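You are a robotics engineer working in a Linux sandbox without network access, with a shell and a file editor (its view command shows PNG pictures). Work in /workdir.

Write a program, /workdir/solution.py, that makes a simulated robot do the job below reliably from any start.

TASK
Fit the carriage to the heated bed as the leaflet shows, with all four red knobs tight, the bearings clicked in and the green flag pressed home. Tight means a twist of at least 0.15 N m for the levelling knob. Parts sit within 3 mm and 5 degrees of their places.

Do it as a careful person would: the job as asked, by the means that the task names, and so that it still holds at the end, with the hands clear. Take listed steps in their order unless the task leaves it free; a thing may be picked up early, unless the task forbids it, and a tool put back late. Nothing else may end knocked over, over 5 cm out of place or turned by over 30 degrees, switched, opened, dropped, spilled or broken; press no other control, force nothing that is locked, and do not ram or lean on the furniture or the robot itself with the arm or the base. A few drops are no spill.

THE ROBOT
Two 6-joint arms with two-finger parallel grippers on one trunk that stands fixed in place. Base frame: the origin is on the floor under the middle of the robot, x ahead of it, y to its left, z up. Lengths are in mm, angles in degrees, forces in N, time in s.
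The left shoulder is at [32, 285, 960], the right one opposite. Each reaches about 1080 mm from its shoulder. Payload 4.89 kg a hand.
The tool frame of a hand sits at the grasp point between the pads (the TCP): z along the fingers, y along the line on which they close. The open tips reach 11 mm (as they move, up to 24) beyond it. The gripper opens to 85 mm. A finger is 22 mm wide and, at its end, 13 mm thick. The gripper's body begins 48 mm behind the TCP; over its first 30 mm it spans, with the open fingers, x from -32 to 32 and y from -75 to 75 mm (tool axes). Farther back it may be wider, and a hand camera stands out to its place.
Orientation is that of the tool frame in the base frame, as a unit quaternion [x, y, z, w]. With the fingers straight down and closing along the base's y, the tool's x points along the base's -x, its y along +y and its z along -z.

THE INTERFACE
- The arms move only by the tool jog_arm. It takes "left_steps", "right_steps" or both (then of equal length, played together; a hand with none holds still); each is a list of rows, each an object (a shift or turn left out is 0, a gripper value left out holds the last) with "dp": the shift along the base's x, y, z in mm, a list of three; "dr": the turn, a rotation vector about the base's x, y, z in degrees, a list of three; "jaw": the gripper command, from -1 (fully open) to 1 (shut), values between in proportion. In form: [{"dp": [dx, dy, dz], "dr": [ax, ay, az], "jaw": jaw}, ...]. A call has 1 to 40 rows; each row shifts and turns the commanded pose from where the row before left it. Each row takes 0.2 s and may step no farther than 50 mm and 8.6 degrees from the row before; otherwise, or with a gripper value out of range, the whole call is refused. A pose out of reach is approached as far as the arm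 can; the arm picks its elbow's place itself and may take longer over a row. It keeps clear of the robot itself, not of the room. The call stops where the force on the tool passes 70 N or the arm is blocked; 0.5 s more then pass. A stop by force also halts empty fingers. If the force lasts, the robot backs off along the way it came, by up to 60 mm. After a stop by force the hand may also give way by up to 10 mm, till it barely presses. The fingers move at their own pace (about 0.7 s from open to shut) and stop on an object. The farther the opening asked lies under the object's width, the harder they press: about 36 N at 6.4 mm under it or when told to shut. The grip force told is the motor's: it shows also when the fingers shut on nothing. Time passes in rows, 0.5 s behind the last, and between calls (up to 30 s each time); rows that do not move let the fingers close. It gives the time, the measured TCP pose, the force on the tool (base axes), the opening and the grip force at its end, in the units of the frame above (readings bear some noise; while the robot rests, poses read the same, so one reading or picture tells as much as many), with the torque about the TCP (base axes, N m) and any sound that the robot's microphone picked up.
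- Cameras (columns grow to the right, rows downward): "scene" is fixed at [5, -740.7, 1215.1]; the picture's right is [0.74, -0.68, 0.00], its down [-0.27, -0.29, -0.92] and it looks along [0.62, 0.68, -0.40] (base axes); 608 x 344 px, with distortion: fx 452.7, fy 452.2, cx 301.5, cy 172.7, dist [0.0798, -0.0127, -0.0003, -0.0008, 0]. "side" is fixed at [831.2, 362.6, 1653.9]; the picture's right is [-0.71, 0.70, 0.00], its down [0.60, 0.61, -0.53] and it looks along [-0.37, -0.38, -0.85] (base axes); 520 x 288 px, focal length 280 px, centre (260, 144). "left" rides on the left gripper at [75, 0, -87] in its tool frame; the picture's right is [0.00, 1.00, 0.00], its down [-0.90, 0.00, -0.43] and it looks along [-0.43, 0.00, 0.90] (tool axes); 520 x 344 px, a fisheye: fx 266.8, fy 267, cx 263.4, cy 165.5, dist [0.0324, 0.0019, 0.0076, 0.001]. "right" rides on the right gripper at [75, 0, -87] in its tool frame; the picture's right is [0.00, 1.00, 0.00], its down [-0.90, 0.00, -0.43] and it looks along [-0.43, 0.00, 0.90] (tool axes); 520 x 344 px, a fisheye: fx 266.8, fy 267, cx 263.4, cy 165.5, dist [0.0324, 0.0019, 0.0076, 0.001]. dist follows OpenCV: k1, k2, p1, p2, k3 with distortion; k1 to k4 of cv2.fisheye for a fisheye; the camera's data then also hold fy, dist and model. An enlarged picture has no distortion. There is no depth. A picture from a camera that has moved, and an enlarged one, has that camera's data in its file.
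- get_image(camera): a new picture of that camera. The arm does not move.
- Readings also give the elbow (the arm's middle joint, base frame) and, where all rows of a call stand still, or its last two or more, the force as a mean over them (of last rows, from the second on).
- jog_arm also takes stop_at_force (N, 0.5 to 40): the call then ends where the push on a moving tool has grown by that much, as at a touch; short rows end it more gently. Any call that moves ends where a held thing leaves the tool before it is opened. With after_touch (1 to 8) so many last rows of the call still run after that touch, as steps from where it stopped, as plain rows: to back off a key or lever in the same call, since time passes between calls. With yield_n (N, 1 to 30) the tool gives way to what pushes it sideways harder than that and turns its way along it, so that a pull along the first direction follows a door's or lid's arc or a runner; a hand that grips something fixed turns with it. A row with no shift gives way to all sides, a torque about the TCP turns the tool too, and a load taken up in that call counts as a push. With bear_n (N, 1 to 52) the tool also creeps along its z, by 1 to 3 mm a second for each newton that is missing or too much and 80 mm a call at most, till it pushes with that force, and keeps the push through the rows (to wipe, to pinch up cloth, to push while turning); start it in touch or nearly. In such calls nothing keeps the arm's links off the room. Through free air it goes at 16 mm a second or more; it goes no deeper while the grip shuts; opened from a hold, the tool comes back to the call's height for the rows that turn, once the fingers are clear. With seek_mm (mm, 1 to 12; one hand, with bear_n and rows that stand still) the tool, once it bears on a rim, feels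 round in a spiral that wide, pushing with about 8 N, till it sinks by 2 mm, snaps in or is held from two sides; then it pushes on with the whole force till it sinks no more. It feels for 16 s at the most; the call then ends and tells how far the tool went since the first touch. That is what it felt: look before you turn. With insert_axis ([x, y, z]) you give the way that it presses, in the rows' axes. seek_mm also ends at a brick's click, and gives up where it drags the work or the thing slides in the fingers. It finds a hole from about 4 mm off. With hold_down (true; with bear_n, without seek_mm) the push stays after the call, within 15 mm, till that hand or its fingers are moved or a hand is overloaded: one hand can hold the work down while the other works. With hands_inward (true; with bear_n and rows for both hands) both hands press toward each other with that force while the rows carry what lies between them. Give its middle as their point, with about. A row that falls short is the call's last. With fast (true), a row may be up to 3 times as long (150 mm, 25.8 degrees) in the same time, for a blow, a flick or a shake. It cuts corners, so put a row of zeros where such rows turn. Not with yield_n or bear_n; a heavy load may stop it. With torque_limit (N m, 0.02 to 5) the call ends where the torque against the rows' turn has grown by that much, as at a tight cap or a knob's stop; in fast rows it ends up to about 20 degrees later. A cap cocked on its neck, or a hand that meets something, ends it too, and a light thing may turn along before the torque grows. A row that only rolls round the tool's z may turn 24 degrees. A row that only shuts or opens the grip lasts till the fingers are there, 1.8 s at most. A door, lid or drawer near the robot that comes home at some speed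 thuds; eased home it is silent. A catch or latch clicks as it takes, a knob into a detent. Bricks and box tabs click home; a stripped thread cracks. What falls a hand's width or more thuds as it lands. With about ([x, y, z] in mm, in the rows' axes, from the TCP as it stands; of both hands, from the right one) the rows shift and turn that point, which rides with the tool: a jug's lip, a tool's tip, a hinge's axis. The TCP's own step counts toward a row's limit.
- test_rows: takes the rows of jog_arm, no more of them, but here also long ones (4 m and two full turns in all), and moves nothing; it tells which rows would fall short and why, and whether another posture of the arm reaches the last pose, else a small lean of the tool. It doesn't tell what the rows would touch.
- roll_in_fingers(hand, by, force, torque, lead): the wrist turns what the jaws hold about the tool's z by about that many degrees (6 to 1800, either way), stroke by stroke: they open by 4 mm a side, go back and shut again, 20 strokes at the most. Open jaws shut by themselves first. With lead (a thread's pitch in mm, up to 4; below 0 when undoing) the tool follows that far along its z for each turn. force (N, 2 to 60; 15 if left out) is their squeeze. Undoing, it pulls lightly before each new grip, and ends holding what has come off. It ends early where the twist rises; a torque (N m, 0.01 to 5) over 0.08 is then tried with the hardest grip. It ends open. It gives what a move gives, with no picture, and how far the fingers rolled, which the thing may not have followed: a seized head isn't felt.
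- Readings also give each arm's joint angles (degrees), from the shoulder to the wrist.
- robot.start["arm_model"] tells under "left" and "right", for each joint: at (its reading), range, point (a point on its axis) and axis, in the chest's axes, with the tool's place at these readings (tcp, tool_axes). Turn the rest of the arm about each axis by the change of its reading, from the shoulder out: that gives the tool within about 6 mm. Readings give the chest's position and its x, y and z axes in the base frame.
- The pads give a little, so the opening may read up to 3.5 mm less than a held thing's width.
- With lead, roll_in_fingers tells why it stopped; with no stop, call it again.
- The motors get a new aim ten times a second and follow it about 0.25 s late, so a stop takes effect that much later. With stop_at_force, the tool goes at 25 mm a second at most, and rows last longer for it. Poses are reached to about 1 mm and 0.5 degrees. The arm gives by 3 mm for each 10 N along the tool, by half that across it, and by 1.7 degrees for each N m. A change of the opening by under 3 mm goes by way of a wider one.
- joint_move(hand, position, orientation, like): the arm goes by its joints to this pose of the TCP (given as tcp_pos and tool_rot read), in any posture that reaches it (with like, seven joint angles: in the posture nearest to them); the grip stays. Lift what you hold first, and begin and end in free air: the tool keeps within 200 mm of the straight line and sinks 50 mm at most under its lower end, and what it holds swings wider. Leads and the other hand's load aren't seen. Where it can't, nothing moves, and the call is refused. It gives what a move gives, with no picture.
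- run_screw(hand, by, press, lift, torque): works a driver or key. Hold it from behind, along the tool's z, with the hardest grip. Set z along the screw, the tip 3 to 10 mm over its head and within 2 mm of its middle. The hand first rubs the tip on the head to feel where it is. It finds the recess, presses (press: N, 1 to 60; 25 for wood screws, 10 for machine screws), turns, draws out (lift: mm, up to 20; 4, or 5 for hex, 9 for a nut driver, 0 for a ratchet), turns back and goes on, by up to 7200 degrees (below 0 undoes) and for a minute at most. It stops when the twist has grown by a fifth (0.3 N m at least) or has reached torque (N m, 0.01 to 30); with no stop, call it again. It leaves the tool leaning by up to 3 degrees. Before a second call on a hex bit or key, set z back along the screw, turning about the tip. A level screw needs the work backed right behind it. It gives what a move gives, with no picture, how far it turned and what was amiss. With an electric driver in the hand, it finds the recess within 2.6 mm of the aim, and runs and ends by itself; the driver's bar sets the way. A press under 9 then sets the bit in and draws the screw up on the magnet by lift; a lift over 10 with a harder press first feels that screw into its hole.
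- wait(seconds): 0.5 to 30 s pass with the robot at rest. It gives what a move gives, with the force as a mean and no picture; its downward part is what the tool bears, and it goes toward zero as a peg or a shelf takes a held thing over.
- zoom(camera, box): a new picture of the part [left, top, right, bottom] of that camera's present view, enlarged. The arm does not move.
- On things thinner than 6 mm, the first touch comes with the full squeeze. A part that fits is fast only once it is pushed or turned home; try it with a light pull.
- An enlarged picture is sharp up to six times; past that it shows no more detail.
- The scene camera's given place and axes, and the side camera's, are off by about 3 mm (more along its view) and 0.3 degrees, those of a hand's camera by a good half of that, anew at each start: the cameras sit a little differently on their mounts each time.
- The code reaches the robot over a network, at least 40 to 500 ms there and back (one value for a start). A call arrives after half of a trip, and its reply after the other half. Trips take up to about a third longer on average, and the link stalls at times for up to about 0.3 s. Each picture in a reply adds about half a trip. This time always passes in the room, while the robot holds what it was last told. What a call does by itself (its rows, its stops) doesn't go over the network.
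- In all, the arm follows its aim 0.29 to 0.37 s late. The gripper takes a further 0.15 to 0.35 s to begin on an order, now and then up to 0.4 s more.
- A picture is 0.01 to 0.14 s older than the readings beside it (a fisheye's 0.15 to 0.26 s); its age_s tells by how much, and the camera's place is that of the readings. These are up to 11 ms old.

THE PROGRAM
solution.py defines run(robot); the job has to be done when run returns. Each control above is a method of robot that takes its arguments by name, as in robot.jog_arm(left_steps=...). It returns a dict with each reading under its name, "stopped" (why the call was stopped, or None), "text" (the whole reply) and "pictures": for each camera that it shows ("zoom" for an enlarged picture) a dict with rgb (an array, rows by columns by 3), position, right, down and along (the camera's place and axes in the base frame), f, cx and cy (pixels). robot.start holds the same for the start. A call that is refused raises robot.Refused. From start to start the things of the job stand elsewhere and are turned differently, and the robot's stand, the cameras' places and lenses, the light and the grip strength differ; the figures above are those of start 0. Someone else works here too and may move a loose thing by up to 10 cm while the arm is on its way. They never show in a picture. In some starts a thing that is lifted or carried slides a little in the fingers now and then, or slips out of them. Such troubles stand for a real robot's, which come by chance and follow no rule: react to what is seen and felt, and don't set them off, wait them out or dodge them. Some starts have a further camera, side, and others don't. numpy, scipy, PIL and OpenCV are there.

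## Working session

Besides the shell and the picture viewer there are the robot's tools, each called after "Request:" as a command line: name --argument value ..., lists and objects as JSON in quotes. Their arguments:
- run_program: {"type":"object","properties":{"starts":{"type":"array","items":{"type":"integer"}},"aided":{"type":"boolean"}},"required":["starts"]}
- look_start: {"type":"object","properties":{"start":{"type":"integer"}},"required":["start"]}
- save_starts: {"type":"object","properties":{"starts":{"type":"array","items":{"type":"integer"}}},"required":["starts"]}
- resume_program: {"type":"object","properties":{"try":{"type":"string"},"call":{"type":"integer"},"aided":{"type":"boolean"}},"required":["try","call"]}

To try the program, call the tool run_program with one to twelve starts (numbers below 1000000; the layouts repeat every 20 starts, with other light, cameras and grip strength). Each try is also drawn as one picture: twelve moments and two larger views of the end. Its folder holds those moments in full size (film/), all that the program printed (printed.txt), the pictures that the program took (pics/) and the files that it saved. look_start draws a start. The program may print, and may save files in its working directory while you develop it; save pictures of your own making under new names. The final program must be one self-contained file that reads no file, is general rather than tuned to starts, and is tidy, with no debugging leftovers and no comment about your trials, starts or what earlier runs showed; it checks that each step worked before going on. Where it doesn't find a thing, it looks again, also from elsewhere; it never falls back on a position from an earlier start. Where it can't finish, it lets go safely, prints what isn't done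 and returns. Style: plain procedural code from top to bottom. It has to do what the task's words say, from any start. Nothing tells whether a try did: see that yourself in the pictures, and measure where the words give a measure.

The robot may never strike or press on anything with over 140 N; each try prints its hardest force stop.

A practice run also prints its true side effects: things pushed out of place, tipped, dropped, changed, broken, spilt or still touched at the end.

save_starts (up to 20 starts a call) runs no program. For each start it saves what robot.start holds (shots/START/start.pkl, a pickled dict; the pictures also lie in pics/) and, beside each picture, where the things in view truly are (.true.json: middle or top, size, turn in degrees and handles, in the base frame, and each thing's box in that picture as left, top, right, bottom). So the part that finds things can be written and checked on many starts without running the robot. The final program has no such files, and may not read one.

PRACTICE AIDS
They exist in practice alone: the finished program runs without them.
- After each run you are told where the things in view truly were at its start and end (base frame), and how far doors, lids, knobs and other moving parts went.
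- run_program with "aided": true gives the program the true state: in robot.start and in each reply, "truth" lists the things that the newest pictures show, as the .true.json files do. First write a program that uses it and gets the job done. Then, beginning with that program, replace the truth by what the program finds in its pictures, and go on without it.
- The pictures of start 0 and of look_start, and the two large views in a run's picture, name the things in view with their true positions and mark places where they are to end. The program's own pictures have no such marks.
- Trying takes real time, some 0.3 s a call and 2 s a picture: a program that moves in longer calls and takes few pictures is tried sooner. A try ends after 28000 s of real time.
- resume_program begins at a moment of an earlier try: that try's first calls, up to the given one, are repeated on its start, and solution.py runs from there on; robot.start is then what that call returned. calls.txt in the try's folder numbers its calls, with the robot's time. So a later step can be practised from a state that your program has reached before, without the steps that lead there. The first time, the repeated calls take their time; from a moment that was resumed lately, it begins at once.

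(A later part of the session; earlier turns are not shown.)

Request:
run_program --starts '[209,213,214,215,216,218,219,220,221,222,223,224]'

```text
start 209: the program ran to its end; ended at 1773 s after 834 calls; force stops 0; side effects: none; picture: runs/038_start209/film.png
truly, at the start (base frame, mm): strain relief middle [624.0, -105.0, 748.0], turned 178.0 degrees; short spacer middle [619.0, -23.0, 747.0], turned 67.0 degrees; long spacer middle [355.0, -73.0, 749.0], turned 98.0 degrees; long spacer middle [319.0, 84.0, 749.0], turned 99.0 degrees; long spacer middle [532.0, -69.0, 749.0], turned 79.0 degrees; bed carriage middle [428.0, 335.0, 751.0], turned -87.0 degrees; linear bearing middle [503.0, 215.0, 747.0], turned -3.0 degrees; linear bearing middle [662.0, 59.0, 747.0], turned 101.0 degrees; linear bearing middle [560.0, 272.0, 747.0], turned 117.0 degrees; levelling knob middle [523.0, -172.0, 745.0], turned 158.0 degrees; levelling knob middle [623.0, -163.0, 745.0], turned -53.0 degrees; levelling knob middle [449.0, -111.0, 745.0], turned -162.0 degrees; levelling knob middle [353.0, -164.0, 745.0], turned 177.0 degrees; end stop flag middle [692.0, -39.0, 758.0], turned 88.0 degrees; bed leaflet middle [794.0, 195.0, 873.0], turned -90.0 degrees; bearing rest middle [620.0, 175.0, 749.0], turned -90.0 degrees
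truly, at the end (base frame, mm): strain relief middle [524.0, 139.0, 754.0], turned -90.0 degrees; short spacer middle [523.0, 148.0, 757.0], turned 22.0 degrees; long spacer middle [367.0, 148.0, 755.0], turned 127.0 degrees; long spacer middle [523.0, -7.0, 755.0], turned 85.0 degrees; long spacer middle [367.0, -8.0, 755.0], turned 102.0 degrees; bed carriage middle [445.0, 69.0, 775.0], turned -90.0 degrees; linear bearing middle [411.0, 69.0, 778.0], turned -89.0 degrees; linear bearing middle [479.0, 37.0, 778.0], turned 90.0 degrees; linear bearing middle [479.0, 101.0, 777.0], turned 90.0 degrees; levelling knob middle [524.0, -8.0, 773.0], turned 124.0 degrees; levelling knob middle [367.0, 148.0, 773.0], turned -80.0 degrees; levelling knob middle [523.0, 148.0, 773.0], turned 151.0 degrees; levelling knob middle [368.0, -8.0, 773.0], turned 150.0 degrees; end stop flag middle [423.0, 119.0, 787.0], turned 90.0 degrees; double gear middle [375.0, 580.0, 749.0], turned -59.0 degrees; gear spacer middle [355.0, 505.0, 753.0], turned 90.0 degrees
All parts are fitted.

start 213: the program ran to its end; ended at 1671 s after 755 calls; force stops 0; side effects: none; picture: runs/038_start213/film.png
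truly, at the start (base frame, mm): strain relief middle [737.0, -132.0, 748.0], turned -57.0 degrees; short spacer middle [718.0, -30.0, 747.0], turned 81.0 degrees; long spacer middle [658.0, -33.0, 749.0], turned 86.0 degrees; long spacer middle [420.0, -135.0, 749.0], turned -37.0 degrees; long spacer middle [392.0, -92.0, 749.0], turned -152.0 degrees; bed carriage middle [476.0, 343.0, 751.0], turned -4.0 degrees; linear bearing middle [656.0, 5.0, 748.0], turned -18.0 degrees; linear bearing middle [632.0, 391.0, 747.0], turned 48.0 degrees; linear bearing middle [479.0, 205.0, 747.0], turned 169.0 degrees; levelling knob middle [488.0, -226.0, 745.0], turned 25.0 degrees; levelling knob middle [460.0, -79.0, 745.0], turned -129.0 degrees; levelling knob middle [650.0, -141.0, 745.0], turned 16.0 degrees; levelling knob middle [576.0, -132.0, 745.0], turned 54.0 degrees; end stop flag middle [609.0, 235.0, 758.0], turned -82.0 degrees; heated bed middle [495.0, 70.0, 761.0], turned -90.0 degrees; bearing rest middle [670.0, 175.0, 749.0], turned -90.0 degrees
truly, at the end (base frame, mm): strain relief middle [574.0, 139.0, 754.0], turned -90.0 degrees; short spacer middle [573.0, 148.0, 757.0], turned 29.0 degrees; long spacer middle [416.0, -8.0, 755.0], turned 131.0 degrees; long spacer middle [416.0, 148.0, 755.0], turned -30.0 degrees; long spacer middle [573.0, -9.0, 755.0], turned -142.0 degrees; bed carriage middle [494.0, 70.0, 775.0], turned -90.0 degrees; linear bearing middle [528.0, 102.0, 777.0], turned -90.0 degrees; linear bearing middle [460.0, 70.0, 778.0], turned -90.0 degrees; linear bearing middle [528.0, 38.0, 778.0], turned 90.0 degrees; levelling knob middle [416.0, 148.0, 773.0], turned 43.0 degrees; levelling knob middle [572.0, 148.0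, 773.0], turned 179.0 degrees; levelling knob middle [573.0, -8.0, 773.0], turned -10.0 degrees; levelling knob middle [417.0, -8.0, 773.0], turned -111.0 degrees; end stop flag middle [473.0, 120.0, 787.0], turned -90.0 degrees; double gear middle [425.0, 580.0, 749.0], turned -59.0 degrees; gear spacer middle [405.0, 505.0, 753.0], turned 90.0 degrees
All parts are fitted.

start 214: the program ran to its end; ended at 1879 s after 847 calls; force stops 0; side effects: none; picture: runs/038_start214/film.png
truly, at the start (base frame, mm): strain relief middle [446.0, -263.0, 748.0], turned -152.0 degrees; short spacer middle [263.0, -60.0, 747.0], turned -54.0 degrees; long spacer middle [487.0, 154.0, 749.0], turned -83.0 degrees; long spacer middle [531.0, -107.0, 749.0], turned -75.0 degrees; long spacer middle [367.0, -113.0, 749.0], turned -150.0 degrees; bed carriage middle [389.0, 289.0, 751.0], turned 77.0 degrees; linear bearing middle [648.0, -50.0, 748.0], turned -134.0 degrees; linear bearing middle [635.0, 112.0, 748.0], turned 97.0 degrees; linear bearing middle [518.0, 41.0, 748.0], turned -134.0 degrees; levelling knob middle [351.0, -207.0, 745.0], turned 25.0 degrees; levelling knob middle [541.0, -195.0, 745.0], turned -149.0 degrees; levelling knob middle [452.0, -140.0, 745.0], turned -173.0 degrees; levelling knob middle [384.0, -273.0, 745.0], turned 175.0 degrees; end stop flag middle [357.0, -154.0, 758.0], turned 75.0 degrees; bed leaflet middle [781.0, 33.0, 873.0], turned -79.0 degrees; bearing rest middle [570.0, 125.0, 749.0], turned -90.0 degrees
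truly, at the end (base frame, mm): strain relief middle [474.0, 89.0, 754.0], turned -90.0 degrees; short spacer middle [473.0, 99.0, 757.0], turned -127.0 degrees; long spacer middle [316.0, -58.0, 755.0], turned 143.0 degrees; long spacer middle [317.0, 99.0, 755.0], turned 21.0 degrees; long spacer middle [472.0, -58.0, 755.0], turned -169.0 degrees; bed carriage middle [395.0, 20.0, 775.0], turned -90.0 degrees; linear bearing middle [429.0, 52.0, 777.0], turned -90.0 degrees; linear bearing middle [361.0, 20.0, 778.0], turned 90.0 degrees; linear bearing middle [429.0, -12.0, 778.0], turned 90.0 degrees; levelling knob middle [317.0, -58.0, 773.0], turned -54.0 degrees; levelling knob middle [473.0, -58.0, 773.0], turned -166.0 degrees; levelling knob middle [473.0, 98.0, 773.0], turned 153.0 degrees; levelling knob middle [317.0, 98.0, 773.0], turned -93.0 degrees; end stop flag middle [373.0, 70.0, 787.0], turned -90.0 degrees; double gear middle [325.0, 530.0, 749.0], turned -59.0 degrees; gear train base middle [360.0, 730.0, 779.0], turned -90.0 degrees
All parts are fitted.

start 215: the program ran to its end; ended at 1734 s after 825 calls; force stops 0; side effects: none; picture: runs/038_start215/film.png
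truly, at the start (base frame, mm): strain relief middle [661.0, -221.0, 748.0], turned 171.0 degrees; short spacer middle [251.0, -261.0, 747.0], turned 75.0 degrees; long spacer middle [509.0, 196.0, 749.0], turned 148.0 degrees; long spacer middle [606.0, -112.0, 749.0], turned 67.0 degrees; long spacer middle [395.0, -221.0, 749.0], turned 99.0 degrees; bed carriage middle [368.0, 244.0, 751.0], turned -81.0 degrees; linear bearing middle [565.0, 208.0, 751.0], turned 9.0 degrees; linear bearing middle [588.0, 326.0, 747.0], turned -45.0 degrees; linear bearing middle [627.0, 36.0, 755.0], turned -82.0 degrees; levelling knob middle [382.0, -163.0, 745.0], turned 16.0 degrees; levelling knob middle [314.0, -269.0, 745.0], turned -149.0 degrees; levelling knob middle [526.0, -137.0, 745.0], turned 175.0 degrees; levelling knob middle [527.0, -220.0, 745.0], turned 68.0 degrees; end stop flag middle [539.0, -30.0, 758.0], turned -150.0 degrees; bearing rest middle [620.0, 84.0, 749.0], turned -82.0 degrees; bed leaflet middle [783.0, 72.0, 873.0], turned -89.0 degrees
truly, at the end (base frame, mm): strain relief middle [474.0, 89.0, 754.0], turned -91.0 degrees; short spacer middle [472.0, 98.0, 757.0], turned 153.0 degrees; long spacer middle [473.0, -58.0, 755.0], turned 149.0 degrees; long spacer middle [316.0, 97.0, 755.0], turned 93.0 degrees; long spacer middle [316.0, -58.0, 755.0], turned -154.0 degrees; bed carriage middle [395.0, 20.0, 775.0], turned -90.0 degrees; linear bearing middle [428.0, 52.0, 777.0], turned 90.0 degrees; linear bearing middle [361.0, 20.0, 778.0], turned -89.0 degrees; linear bearing middle [429.0, -12.0, 778.0], turned -90.0 degrees; levelling knob middle [472.0, 98.0, 773.0], turned -10.0 degrees; levelling knob middle [316.0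, 98.0, 773.0], turned -94.0 degrees; levelling knob middle [317.0, -58.0, 773.0], turned 172.0 degrees; levelling knob middle [473.0, -58.0, 773.0], turned 35.0 degrees; end stop flag middle [373.0, 70.0, 787.0], turned -90.0 degrees; double gear middle [325.0, 530.0, 749.0], turned -59.0 degrees; gear train base middle [360.0, 730.0, 779.0], turned -90.0 degrees
All parts are fitted.

start 216: the program ran to its end; ended at 1790 s after 837 calls; force stops 0; side effects: none; picture: runs/038_start216/film.png
truly, at the start (base frame, mm): strain relief middle [538.0, -249.0, 748.0], turned 138.0 degrees; short spacer middle [454.0, -272.0, 747.0], turned 76.0 degrees; long spacer middle [521.0, -11.0, 749.0], turned -60.0 degrees; long spacer middle [329.0, -124.0, 749.0], turned -107.0 degrees; long spacer middle [261.0, -182.0, 749.0], turned 152.0 degrees; bed carriage middle [373.0, 248.0, 751.0], turned -86.0 degrees; linear bearing middle [619.0, 180.0, 747.0], turned -120.0 degrees; linear bearing middle [504.0, 299.0, 747.0], turned -123.0 degrees; linear bearing middle [434.0, -121.0, 747.0], turned -179.0 degrees; levelling knob middle [421.0, -209.0, 745.0], turned -116.0 degrees; levelling knob middle [293.0, -297.0, 745.0], turned 16.0 degrees; levelling knob middle [347.0, -212.0, 745.0], turned 2.0 degrees; levelling knob middle [608.0, -109.0, 745.0], turned 83.0 degrees; end stop flag middle [489.0, -136.0, 758.0], turned -146.0 degrees; bed leaflet middle [771.0, 54.0, 873.0], turned -88.0 degrees; bearing rest middle [570.0, 125.0, 749.0], turned -90.0 degrees
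truly, at the end (base frame, mm): strain relief middle [474.0, 90.0, 754.0], turned -90.0 degrees; short spacer middle [473.0, 99.0, 757.0], turned 157.0 degrees; long spacer middle [473.0, -57.0, 755.0], turned -69.0 degrees; long spacer middle [317.0, -57.0, 755.0], turned -33.0 degrees; long spacer middle [317.0, 98.0, 755.0], turned -109.0 degrees; bed carriage middle [395.0, 20.0, 775.0], turned -90.0 degrees; linear bearing middle [429.0, 53.0, 777.0], turned 90.0 degrees; linear bearing middle [361.0, 20.0, 778.0], turned 90.0 degrees; linear bearing middle [429.0, -11.0, 778.0], turned -90.0 degrees; levelling knob middle [473.0, 99.0, 773.0], turned -127.0 degrees; levelling knob middle [317.0, 98.0, 773.0], turned -12.0 degrees; levelling knob middle [317.0, -58.0, 773.0], turned -17.0 degrees; levelling knob middle [473.0, -57.0, 773.0], turned 62.0 degrees; end stop flag middle [373.0, 70.0, 787.0], turned -90.0 degrees; double gear middle [325.0, 530.0, 749.0], turned -59.0 degrees; gear train base middle [360.0, 730.0, 779.0], turned -90.0 degrees
The short spacer is no longer where it was measured.
The short spacer is not fitted yet: looking for it again.
All parts are fitted.

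start 218: the program ran to its end; ended at 1692 s after 731 calls; force stops 0; side effects: none; picture: runs/038_start218/film.png
truly, at the start (base frame, mm): strain relief middle [499.0, -148.0, 748.0], turned -80.0 degrees; short spacer middle [576.0, -124.0, 747.0], turned 113.0 degrees; long spacer middle [564.0, -8.0, 749.0], turned -44.0 degrees; long spacer middle [565.0, 45.0, 749.0], turned 25.0 degrees; long spacer middle [527.0, 44.0, 749.0], turned -40.0 degrees; bed carriage middle [366.0, 291.0, 751.0], turned -167.0 degrees; linear bearing middle [516.0, 225.0, 747.0], turned -92.0 degrees; linear bearing middle [718.0, 238.0, 748.0], turned -116.0 degrees; linear bearing middle [544.0, 165.0, 747.0], turned -128.0 degrees; levelling knob middle [389.0, -176.0, 745.0], turned -30.0 degrees; levelling knob middle [388.0, -246.0, 745.0], turned -119.0 degrees; levelling knob middle [278.0, -227.0, 745.0], turned -139.0 degrees; levelling knob middle [626.0, -287.0, 745.0], turned -8.0 degrees; end stop flag middle [321.0, -163.0, 758.0], turned -170.0 degrees; bearing rest middle [629.0, 121.0, 749.0], turned -92.0 degrees; bed leaflet middle [779.0, -5.0, 873.0], turned -89.0 degrees
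truly, at the end (base frame, mm): strain relief middle [474.0, 89.0, 754.0], turned -91.0 degrees; short spacer middle [473.0, 97.0, 757.0], turned -152.0 degrees; long spacer middle [316.0, 98.0, 755.0], turned -88.0 degrees; long spacer middle [472.0, -58.0, 755.0], turned -65.0 degrees; long spacer middle [317.0, -58.0, 755.0], turned -104.0 degrees; bed carriage middle [394.0, 19.0, 775.0], turned -90.0 degrees; linear bearing middle [428.0, 52.0, 777.0], turned -90.0 degrees; linear bearing middle [360.0, 19.0, 778.0], turned -90.0 degrees; linear bearing middle [429.0, -12.0, 778.0], turned 90.0 degrees; levelling knob middle [473.0, 98.0, 773.0], turned -49.0 degrees; levelling knob middle [317.0, -58.0, 773.0], turned -115.0 degrees; levelling knob middle [473.0, -58.0, 773.0], turned -107.0 degrees; levelling knob middle [317.0, 98.0, 773.0], turned -98.0 degrees; end stop flag middle [373.0, 69.0, 787.0], turned -90.0 degrees; double gear middle [325.0, 530.0, 749.0], turned -59.0 degrees; gear train base middle [360.0, 730.0, 779.0], turned -90.0 degrees
The long spacer is no longer where it was measured.
The long spacer is not fitted yet: looking for it again.
All parts are fitted.

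start 219: the program ran to its end; ended at 1752 s after 834 calls; force stops 0; side effects: none; picture: runs/038_start219/film.png
truly, at the start (base frame, mm): strain relief middle [588.0, -325.0, 748.0], turned -74.0 degrees; short spacer middle [374.0, -265.0, 747.0], turned 179.0 degrees; long spacer middle [413.0, -214.0, 749.0], turned -32.0 degrees; long spacer middle [618.0, -155.0, 749.0], turned -24.0 degrees; long spacer middle [611.0, -249.0, 749.0], turned 54.0 degrees; bed carriage middle [380.0, 157.0, 751.0], turned -1.0 degrees; linear bearing middle [579.0, -164.0, 753.0], turned -76.0 degrees; linear bearing middle [559.0, -38.0, 755.0], turned -89.0 degrees; linear bearing middle [555.0, 119.0, 747.0], turned -165.0 degrees; levelling knob middle [359.0, -366.0, 745.0], turned -57.0 degrees; levelling knob middle [288.0, -347.0, 745.0], turned 141.0 degrees; levelling knob middle [506.0, -301.0, 745.0], turned 48.0 degrees; levelling knob middle [307.0, -261.0, 745.0], turned 82.0 degrees; end stop flag middle [268.0, -19.0, 758.0], turned -155.0 degrees; bed leaflet middle [747.0, -40.0, 873.0], turned -91.0 degrees; bearing rest middle [560.0, -66.0, 749.0], turned -89.0 degrees
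truly, at the end (base frame, mm): strain relief middle [474.0, -11.0, 754.0], turned -90.0 degrees; short spacer middle [473.0, -1.0, 757.0], turned -82.0 degrees; long spacer middle [473.0, -157.0, 755.0], turned -74.0 degrees; long spacer middle [317.0, -158.0, 755.0], turned 16.0 degrees; long spacer middle [316.0, -2.0, 755.0], turned 67.0 degrees; bed carriage middle [394.0, -80.0, 775.0], turned -90.0 degrees; linear bearing middle [428.0, -48.0, 777.0], turned -90.0 degrees; linear bearing middle [428.0, -112.0, 778.0], turned -90.0 degrees; linear bearing middle [360.0, -80.0, 778.0], turned 90.0 degrees; levelling knob middle [317.0, -2.0, 773.0], turned -60.0 degrees; levelling knob middle [473.0, -158.0, 773.0], turned 120.0 degrees; levelling knob middle [317.0, -158.0, 773.0], turned 25.0 degrees; levelling knob middle [473.0, -2.0, 773.0], turned 127.0 degrees; end stop flag middle [373.0, -30.0, 787.0], turned -91.0 degrees; gear train base middle [360.0, 630.0, 779.0], turned -90.0 degrees; bridge pillar middle [488.0, 580.0, 764.0], turned 90.0 degrees
All parts are fitted.

start 220: the program ran to its end; ended at 1841 s after 829 calls; force stops 0; side effects: none; picture: runs/038_start220/film.png
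truly, at the start (base frame, mm): strain relief middle [566.0, 245.0, 748.0], turned -90.0 degrees; short spacer middle [669.0, -126.0, 747.0], turned -117.0 degrees; long spacer middle [332.0, -199.0, 749.0], turned 62.0 degrees; long spacer middle [422.0, -113.0, 749.0], turned 120.0 degrees; long spacer middle [477.0, -297.0, 749.0], turned 11.0 degrees; bed carriage middle [435.0, 270.0, 751.0], turned 175.0 degrees; linear bearing middle [688.0, 282.0, 747.0], turned -78.0 degrees; linear bearing middle [613.0, -110.0, 747.0], turned 106.0 degrees; linear bearing middle [671.0, -15.0, 747.0], turned -84.0 degrees; levelling knob middle [383.0, -188.0, 745.0], turned 18.0 degrees; levelling knob middle [402.0, -267.0, 745.0], turned 31.0 degrees; levelling knob middle [491.0, -191.0, 745.0], turned 167.0 degrees; levelling knob middle [598.0, -298.0, 745.0], turned -42.0 degrees; end stop flag middle [624.0, 83.0, 766.0], turned -165.0 degrees; bearing rest middle [620.0, 125.0, 749.0], turned -90.0 degrees; bed leaflet middle [828.0, 2.0, 873.0], turned -81.0 degrees
truly, at the end (base frame, mm): strain relief middle [524.0, 89.0, 754.0], turned -90.0 degrees; short spacer middle [523.0, 98.0, 757.0], turned -20.0 degrees; long spacer middle [366.0, -58.0, 755.0], turned 121.0 degrees; long spacer middle [522.0, -57.0, 755.0], turned 127.0 degrees; long spacer middle [366.0, 99.0, 755.0], turned 45.0 degrees; bed carriage middle [445.0, 21.0, 775.0], turned -90.0 degrees; linear bearing middle [411.0, 21.0, 778.0], turned -90.0 degrees; linear bearing middle [479.0, -11.0, 778.0], turned 90.0 degrees; linear bearing middle [479.0, 53.0, 777.0], turned -90.0 degrees; levelling knob middle [367.0, -58.0, 773.0], turned 33.0 degrees; levelling knob middle [523.0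, -58.0, 773.0], turned 5.0 degrees; levelling knob middle [522.0, 98.0, 773.0], turned -28.0 degrees; levelling knob middle [366.0, 98.0, 773.0], turned -8.0 degrees; end stop flag middle [423.0, 71.0, 787.0], turned 90.0 degrees; double gear middle [375.0, 530.0, 749.0], turned -59.0 degrees; gear train base middle [410.0, 730.0, 779.0], turned -90.0 degrees
The strain relief is not fitted yet: looking for it again.
The bearing is no longer where it was measured.
The bearing is not fitted yet: looking for it again.
The bearing slipped out of the fingers.
The bearing is not fitted yet: looking for it again.
All parts are fitted.

start 221: the program ran to its end; ended at 1734 s after 819 calls; force stops 0; side effects: none; picture: runs/038_start221/film.png
truly, at the start (base frame, mm): strain relief middle [559.0, -298.0, 748.0], turned -60.0 degrees; short spacer middle [334.0, -208.0, 747.0], turned 41.0 degrees; long spacer middle [723.0, -333.0, 749.0], turned 64.0 degrees; long spacer middle [363.0, -246.0, 749.0], turned 92.0 degrees; long spacer middle [681.0, 22.0, 749.0], turned -178.0 degrees; bed carriage middle [436.0, 226.0, 751.0], turned -89.0 degrees; linear bearing middle [763.0, 179.0, 747.0], turned 52.0 degrees; linear bearing middle [670.0, 242.0, 747.0], turned -83.0 degrees; linear bearing middle [566.0, 147.0, 747.0], turned -10.0 degrees; levelling knob middle [487.0, -231.0, 745.0], turned 77.0 degrees; levelling knob middle [630.0, -253.0, 745.0], turned 67.0 degrees; levelling knob middle [351.0, -308.0, 745.0], turned 2.0 degrees; levelling knob middle [391.0, -182.0, 745.0], turned 155.0 degrees; end stop flag middle [588.0, -131.0, 758.0], turned -166.0 degrees; bearing rest middle [620.0, 75.0, 749.0], turned -90.0 degrees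; heated bed middle [445.0, -30.0, 761.0], turned -90.0 degrees
truly, at the end (base frame, mm): strain relief middle [524.0, 39.0, 754.0], turned -91.0 degrees; short spacer middle [523.0, 48.0, 757.0], turned -49.0 degrees; long spacer middle [366.0, 49.0, 755.0], turned 53.0 degrees; long spacer middle [522.0, -108.0, 755.0], turned 118.0 degrees; long spacer middle [366.0, -108.0, 755.0], turned 157.0 degrees; bed carriage middle [445.0, -30.0, 775.0], turned -90.0 degrees; linear bearing middle [411.0, -30.0, 778.0], turned 90.0 degrees; linear bearing middle [479.0, 2.0, 777.0], turned -90.0 degrees; linear bearing middle [479.0, -62.0, 778.0], turned -90.0 degrees; levelling knob middle [367.0, -108.0, 773.0], turned 71.0 degrees; levelling knob middle [523.0, -108.0, 773.0], turned 142.0 degrees; levelling knob middle [366.0, 48.0, 773.0], turned 22.0 degrees; levelling knob middle [523.0, 48.0, 773.0], turned 112.0 degrees; end stop flag middle [423.0, 20.0, 787.0], turned -90.0 degrees; gear train base middle [410.0, 680.0, 779.0], turned -90.0 degrees; double gear middle [375.0, 480.0, 749.0], turned -59.0 degrees
All parts are fitted.

start 222: the program ran to its end; ended at 1752 s after 821 calls; force stops 0; side effects: none; picture: runs/038_start222/film.png
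truly, at the start (base frame, mm): strain relief middle [711.0, -160.0, 748.0], turned -174.0 degrees; short spacer middle [542.0, 3.0, 747.0], turned -31.0 degrees; long spacer middle [275.0, -231.0, 749.0], turned -117.0 degrees; long spacer middle [428.0, -77.0, 749.0], turned -115.0 degrees; long spacer middle [285.0, -137.0, 749.0], turned 2.0 degrees; bed carriage middle [394.0, 331.0, 751.0], turned 179.0 degrees; linear bearing middle [629.0, -92.0, 747.0], turned 143.0 degrees; linear bearing middle [600.0, 388.0, 747.0], turned -25.0 degrees; linear bearing middle [470.0, -131.0, 747.0], turned -104.0 degrees; levelling knob middle [551.0, -52.0, 745.0], turned -172.0 degrees; levelling knob middle [338.0, -111.0, 745.0], turned -115.0 degrees; levelling knob middle [559.0, -141.0, 745.0], turned -106.0 degrees; levelling knob middle [424.0, -234.0, 745.0], turned -36.0 degrees; end stop flag middle [626.0, 289.0, 758.0], turned -109.0 degrees; bed leaflet middle [755.0, 179.0, 873.0], turned -91.0 degrees; bearing rest middle [570.0, 175.0, 749.0], turned -90.0 degrees
truly, at the end (base frame, mm): strain relief middle [474.0, 138.0, 754.0], turned -90.0 degrees; short spacer middle [473.0, 147.0, 757.0], turned -26.0 degrees; long spacer middle [317.0, 147.0, 755.0], turned -112.0 degrees; long spacer middle [473.0, -8.0, 755.0], turned -163.0 degrees; long spacer middle [316.0, -8.0, 755.0], turned 79.0 degrees; bed carriage middle [394.0, 70.0, 775.0], turned -90.0 degrees; linear bearing middle [428.0, 38.0, 778.0], turned 90.0 degrees; linear bearing middle [428.0, 102.0, 777.0], turned -90.0 degrees; linear bearing middle [360.0, 70.0, 778.0], turned -90.0 degrees; levelling knob middle [317.0, -8.0, 773.0], turned 111.0 degrees; levelling knob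 middle [473.0, 148.0, 773.0], turned 44.0 degrees; levelling knob middle [473.0, -8.0, 773.0], turned -136.0 degrees; levelling knob middle [317.0, 148.0, 773.0], turned 109.0 degrees; end stop flag middle [373.0, 120.0, 787.0], turned -90.0 degrees; double gear middle [325.0, 580.0, 749.0], turned -59.0 degrees; gear spacer middle [305.0, 505.0, 753.0], turned 90.0 degrees
The knob slipped out of the fingers.
The knob is not fitted yet: looking for it again.
All parts are fitted.

start 223: the program ran to its end; ended at 1814 s after 856 calls; force stops 0; side effects: none; picture: runs/038_start223/film.png
truly, at the start (base frame, mm): strain relief middle [558.0, -140.0, 748.0], turned -177.0 degrees; short spacer middle [492.0, -155.0, 747.0], turned 6.0 degrees; long spacer middle [282.0, -337.0, 749.0], turned 69.0 degrees; long spacer middle [413.0, -366.0, 749.0], turned -167.0 degrees; long spacer middle [533.0, -218.0, 749.0], turned -29.0 degrees; bed carriage middle [325.0, 197.0, 751.0], turned -98.0 degrees; linear bearing middle [475.0, 15.0, 747.0], turned 105.0 degrees; linear bearing middle [585.0, 146.0, 747.0], turned 21.0 degrees; linear bearing middle [407.0, -242.0, 747.0], turned 83.0 degrees; levelling knob middle [252.0, -213.0, 745.0], turned -100.0 degrees; levelling knob middle [318.0, -180.0, 745.0], turned -96.0 degrees; levelling knob middle [527.0, -320.0, 745.0], turned 64.0 degrees; levelling knob middle [433.0, -314.0, 745.0], turned 23.0 degrees; end stop flag middle [598.0, 199.0, 758.0], turned -105.0 degrees; bed leaflet middle [705.0, -138.0, 873.0], turned -92.0 degrees; bearing rest middle [520.0, 75.0, 749.0], turned -90.0 degrees
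truly, at the end (base frame, mm): strain relief middle [423.0, 39.0, 754.0], turned -90.0 degrees; short spacer middle [423.0, 48.0, 757.0], turned 98.0 degrees; long spacer middle [266.0, -108.0, 755.0], turned 75.0 degrees; long spacer middle [267.0, 48.0, 755.0], turned -126.0 degrees; long spacer middle [423.0, -107.0, 755.0], turned -38.0 degrees; bed carriage middle [345.0, -29.0, 775.0], turned -90.0 degrees; linear bearing middle [311.0, -29.0, 778.0], turned 89.0 degrees; linear bearing middle [379.0, -61.0, 778.0], turned -90.0 degrees; linear bearing middle [379.0, 3.0, 777.0], turned 90.0 degrees; levelling knob middle [267.0, -108.0, 773.0], turned -164.0 degrees; levelling knob middle [423.0, 49.0, 773.0], turned -120.0 degrees; levelling knob middle [267.0, 48.0, 773.0], turned 57.0 degrees; levelling knob middle [423.0, -107.0, 773.0], turned -125.0 degrees; end stop flag middle [323.0, 21.0, 787.0], turned 90.0 degrees; bridge pillar middle [438.0, 630.0, 764.0], turned 90.0 degrees; bridge pillar middle [438.0, 590.0, 764.0], turned 90.0 degrees
The long spacer slipped as it was lifted.
The long spacer is not fitted yet: looking for it again.
All parts are fitted.

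start 224: the program ran to its end; ended at 1929 s after 761 calls; force stops 0; side effects: none; picture: runs/038_start224/film.png
truly, at the start (base frame, mm): strain relief middle [506.0, -115.0, 748.0], turned 11.0 degrees; short spacer middle [427.0, -254.0, 747.0], turned 150.0 degrees; long spacer middle [232.0, -329.0, 749.0], turned 45.0 degrees; long spacer middle [439.0, -180.0, 749.0], turned -148.0 degrees; long spacer middle [224.0, -370.0, 749.0], turned 69.0 degrees; bed carriage middle [351.0, 228.0, 751.0], turned 20.0 degrees; linear bearing middle [656.0, 208.0, 747.0], turned 142.0 degrees; linear bearing middle [472.0, 71.0, 747.0], turned 86.0 degrees; linear bearing middle [456.0, -21.0, 747.0], turned -80.0 degrees; levelling knob middle [253.0, -232.0, 745.0], turned -1.0 degrees; levelling knob middle [503.0, -183.0, 745.0], turned -107.0 degrees; levelling knob middle [342.0, -253.0, 745.0], turned -74.0 degrees; levelling knob middle [324.0, -336.0, 745.0], turned 44.0 degrees; end stop flag middle [550.0, -251.0, 758.0], turned 67.0 degrees; bearing rest middle [534.0, 87.0, 749.0], turned -89.0 degrees; bed leaflet middle [711.0, -137.0, 873.0], turned -101.0 degrees
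truly, at the end (base frame, mm): strain relief middle [423.0, 39.0, 754.0], turned -90.0 degrees; short spacer middle [422.0, 48.0, 757.0], turned -106.0 degrees; long spacer middle [267.0, -108.0, 755.0], turned 59.0 degrees; long spacer middle [423.0, -107.0, 755.0], turned -68.0 degrees; long spacer middle [267.0, 47.0, 755.0], turned 109.0 degrees; bed carriage middle [344.0, -29.0, 775.0], turned -90.0 degrees; linear bearing middle [310.0, -29.0, 778.0], turned -90.0 degrees; linear bearing middle [378.0, 2.0, 777.0], turned 90.0 degrees; linear bearing middle [378.0, -62.0, 778.0], turned -90.0 degrees; levelling knob middle [267.0, -108.0, 773.0], turned -49.0 degrees; levelling knob middle [422.0, 48.0, 773.0], turned 39.0 degrees; levelling knob middle [423.0, -108.0, 773.0], turned -93.0 degrees; levelling knob middle [266.0, 48.0, 773.0], turned -12.0 degrees; end stop flag middle [323.0, 21.0, 787.0], turned 90.0 degrees; bridge pillar middle [438.0, 630.0, 764.0], turned 90.0 degrees; bridge pillar middle [438.0, 590.0, 764.0], turned 90.0 degrees
All parts are fitted.
```

```bash
cd /workdir; md5sum solution.py; ls runs/038_start220/film; python3 - <<'E'
from PIL import Image, ImageDraw
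import glob,os
runs=sorted(glob.glob('runs/038_start*'))
print(Image.open(runs[0]+'/film.png').size)
for f in sorted(glob.glob(runs[0]+'/film/*')): print(f,Image.open(f).size)
E
grep -n "" runs/038_start220/calls.txt | sed -n 44,100p | awk '{printf "%s %s %s | ", $1,$2,$4}'; ls runs/038_start220/pics | grep zoom.png | sort -n | sed -n 20,40p | tr '\n' ' '
```

```text
eec4b8e467ac58815fd8cb4e2f6a30eb  solution.py
00_0s.png
01_53s.png
02_106s.png
03_177s.png
04_290s.png
05_446s.png
06_625s.png
07_817s.png
08_1007s.png
09_1243s.png
10_1530s.png
11_1841s.png
(1280, 1000)
runs/038_start209/film/00_0s.png (640, 400)
runs/038_start209/film/01_53s.png (640, 400)
runs/038_start209/film/02_110s.png (640, 400)
runs/038_start209/film/03_162s.png (640, 400)
runs/038_start209/film/04_265s.png (640, 400)
runs/038_start209/film/05_416s.png (640, 400)
runs/038_start209/film/06_642s.png (640, 400)
runs/038_start209/film/07_837s.png (640, 400)
runs/038_start209/film/08_1035s.png (640, 400)
runs/038_start209/film/09_1209s.png (640, 400)
runs/038_start209/film/10_1496s.png (640, 400)
runs/038_start209/film/11_1773s.png (640, 400)
44:44 122.7 zoom | 45:45 127.3 jog_arm | 46:46 127.6 zoom | 47:47 134.0 jog_arm | 48:48 138.5 jog_arm | 49:49 138.7 zoom | 50:50 141.3 jog_arm | 51:51 141.6 zoom | 52:52 144.6 jog_arm | 53:53 149.3 jog_arm | 54:54 149.5 zoom | 55:55 152.9 jog_arm | 56:56 153.1 zoom | 57:57 155.7 jog_arm | 58:58 157.6 jog_arm | 59:59 159.6 jog_arm | 60:60 161.5 jog_arm | 61:61 166.4 jog_arm | 62:62 173.1 jog_arm | 63:63 174.4 jog_arm | 64:64 176.4 jog_arm | 65:65 178.5 jog_arm | 66:66 180.1 jog_arm | 67:67 183.2 jog_arm | 68:68 185.5 jog_arm | 69:69 185.7 zoom | 70:70 192.0 jog_arm | 71:71 192.2 zoom | 72:72 194.8 jog_arm | 73:73 195.0 zoom | 74:74 198.2 jog_arm | 75:75 200.5 jog_arm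 | 76:76 200.7 zoom | 77:77 204.3 jog_arm | 78:78 204.6 zoom | 79:79 206.9 jog_arm | 80:80 208.8 jog_arm | 81:81 210.9 jog_arm | 82:82 212.7 jog_arm | 83:83 217.4 jog_arm | 84:84 217.6 zoom | 85:85 218.0 zoom | 86:86 219.8 jog_arm | 87:87 221.3 jog_arm | 88:88 222.7 jog_arm | 89:89 224.2 jog_arm | 90:90 225.6 jog_arm | 91:91 227.1 jog_arm | 92:92 228.6 jog_arm | 93:93 230.2 jog_arm | 94:94 237.4 jog_arm | 95:95 239.0 jog_arm | 96:96 240.3 jog_arm | 97:97 242.1 jog_arm | 98:98 244.2 jog_arm | 99:99 245.8 jog_arm | 100:100 246.1 zoom | 062_zoom.png 065_zoom.png 069_zoom.png 071_zoom.png 075_zoom.png 077_zoom.png 093_zoom.png 096_zoom.png 098_zoom.png 101_zoom.png 104_zoom.png 111_zoom.png 112_zoom.png 129_zoom.png 132_zoom.png 135_zoom.png 138_zoom.png 140_zoom.png 147_zoom.png 164_zoom.png 167_zoom.png 
```

View /workdir/runs/038_start220/film.png

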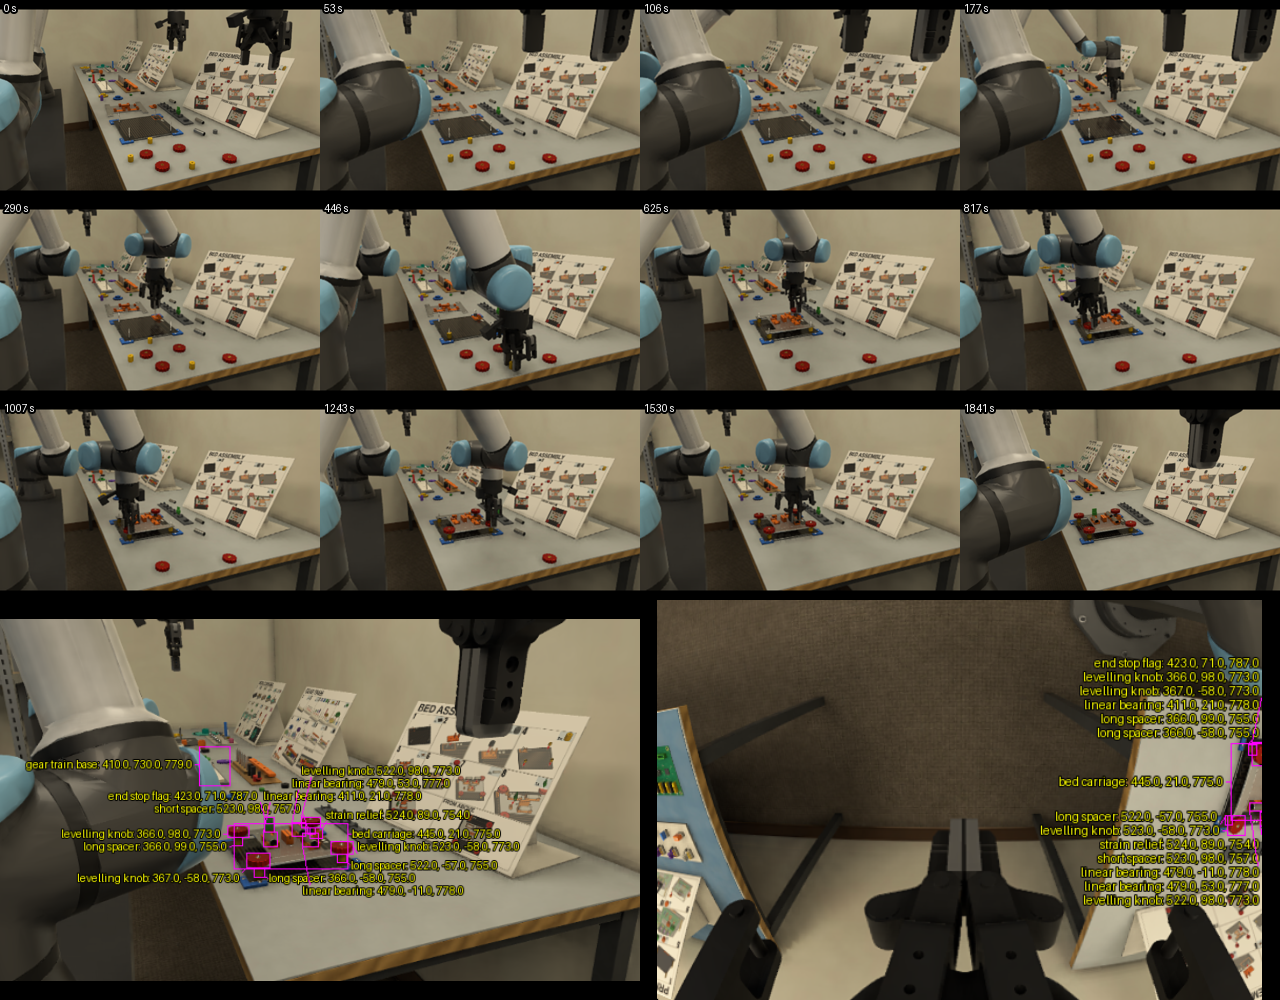

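```bash
cd /workdir && R=$(ls -d runs/035_* runs/036_* runs/038_*); for d in $R; do cmp -s solution.py $d/solution.py || echo "differs $d"; done; echo $R | wc -w; for p in "All parts are fitted" "slipped out" "slipped as" "slipped" "no longer where" "not where it was seen" "not fitted yet" "Not done"; do echo "$p: tries $(grep -l "$p" $(for d in $R; do echo $d/printed.txt; done) | wc -l), times $(cat $(for d in $R; do echo $d/printed.txt; done) | grep -c "$p")"; done; for d in $R; do a=$(grep -c "not fitted yet" $d/printed.txt); b=$(grep -cE "slipped|no longer|not where" $d/printed.txt); [ $a -gt $b ] && echo "$d: $((a-b)) other retries"; done; grep -h "slipped out" $(for d in $R; do echo $d/printed.txt; done) | sort | uniq -c
```

```text
32
All parts are fitted: tries 32, times 32
slipped out: tries 5, times 5
slipped as: tries 5, times 7
slipped: tries 9, times 12
no longer where: tries 6, times 6
not where it was seen: tries 0, times 0
not fitted yet: tries 15, times 22
Not done: tries 0, times 0
runs/035_start228: 1 other retries
runs/036_start203: 2 other retries
runs/038_start220: 1 other retries
      1 The bearing slipped out of the fingers.
      4 The knob slipped out of the fingers.
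```

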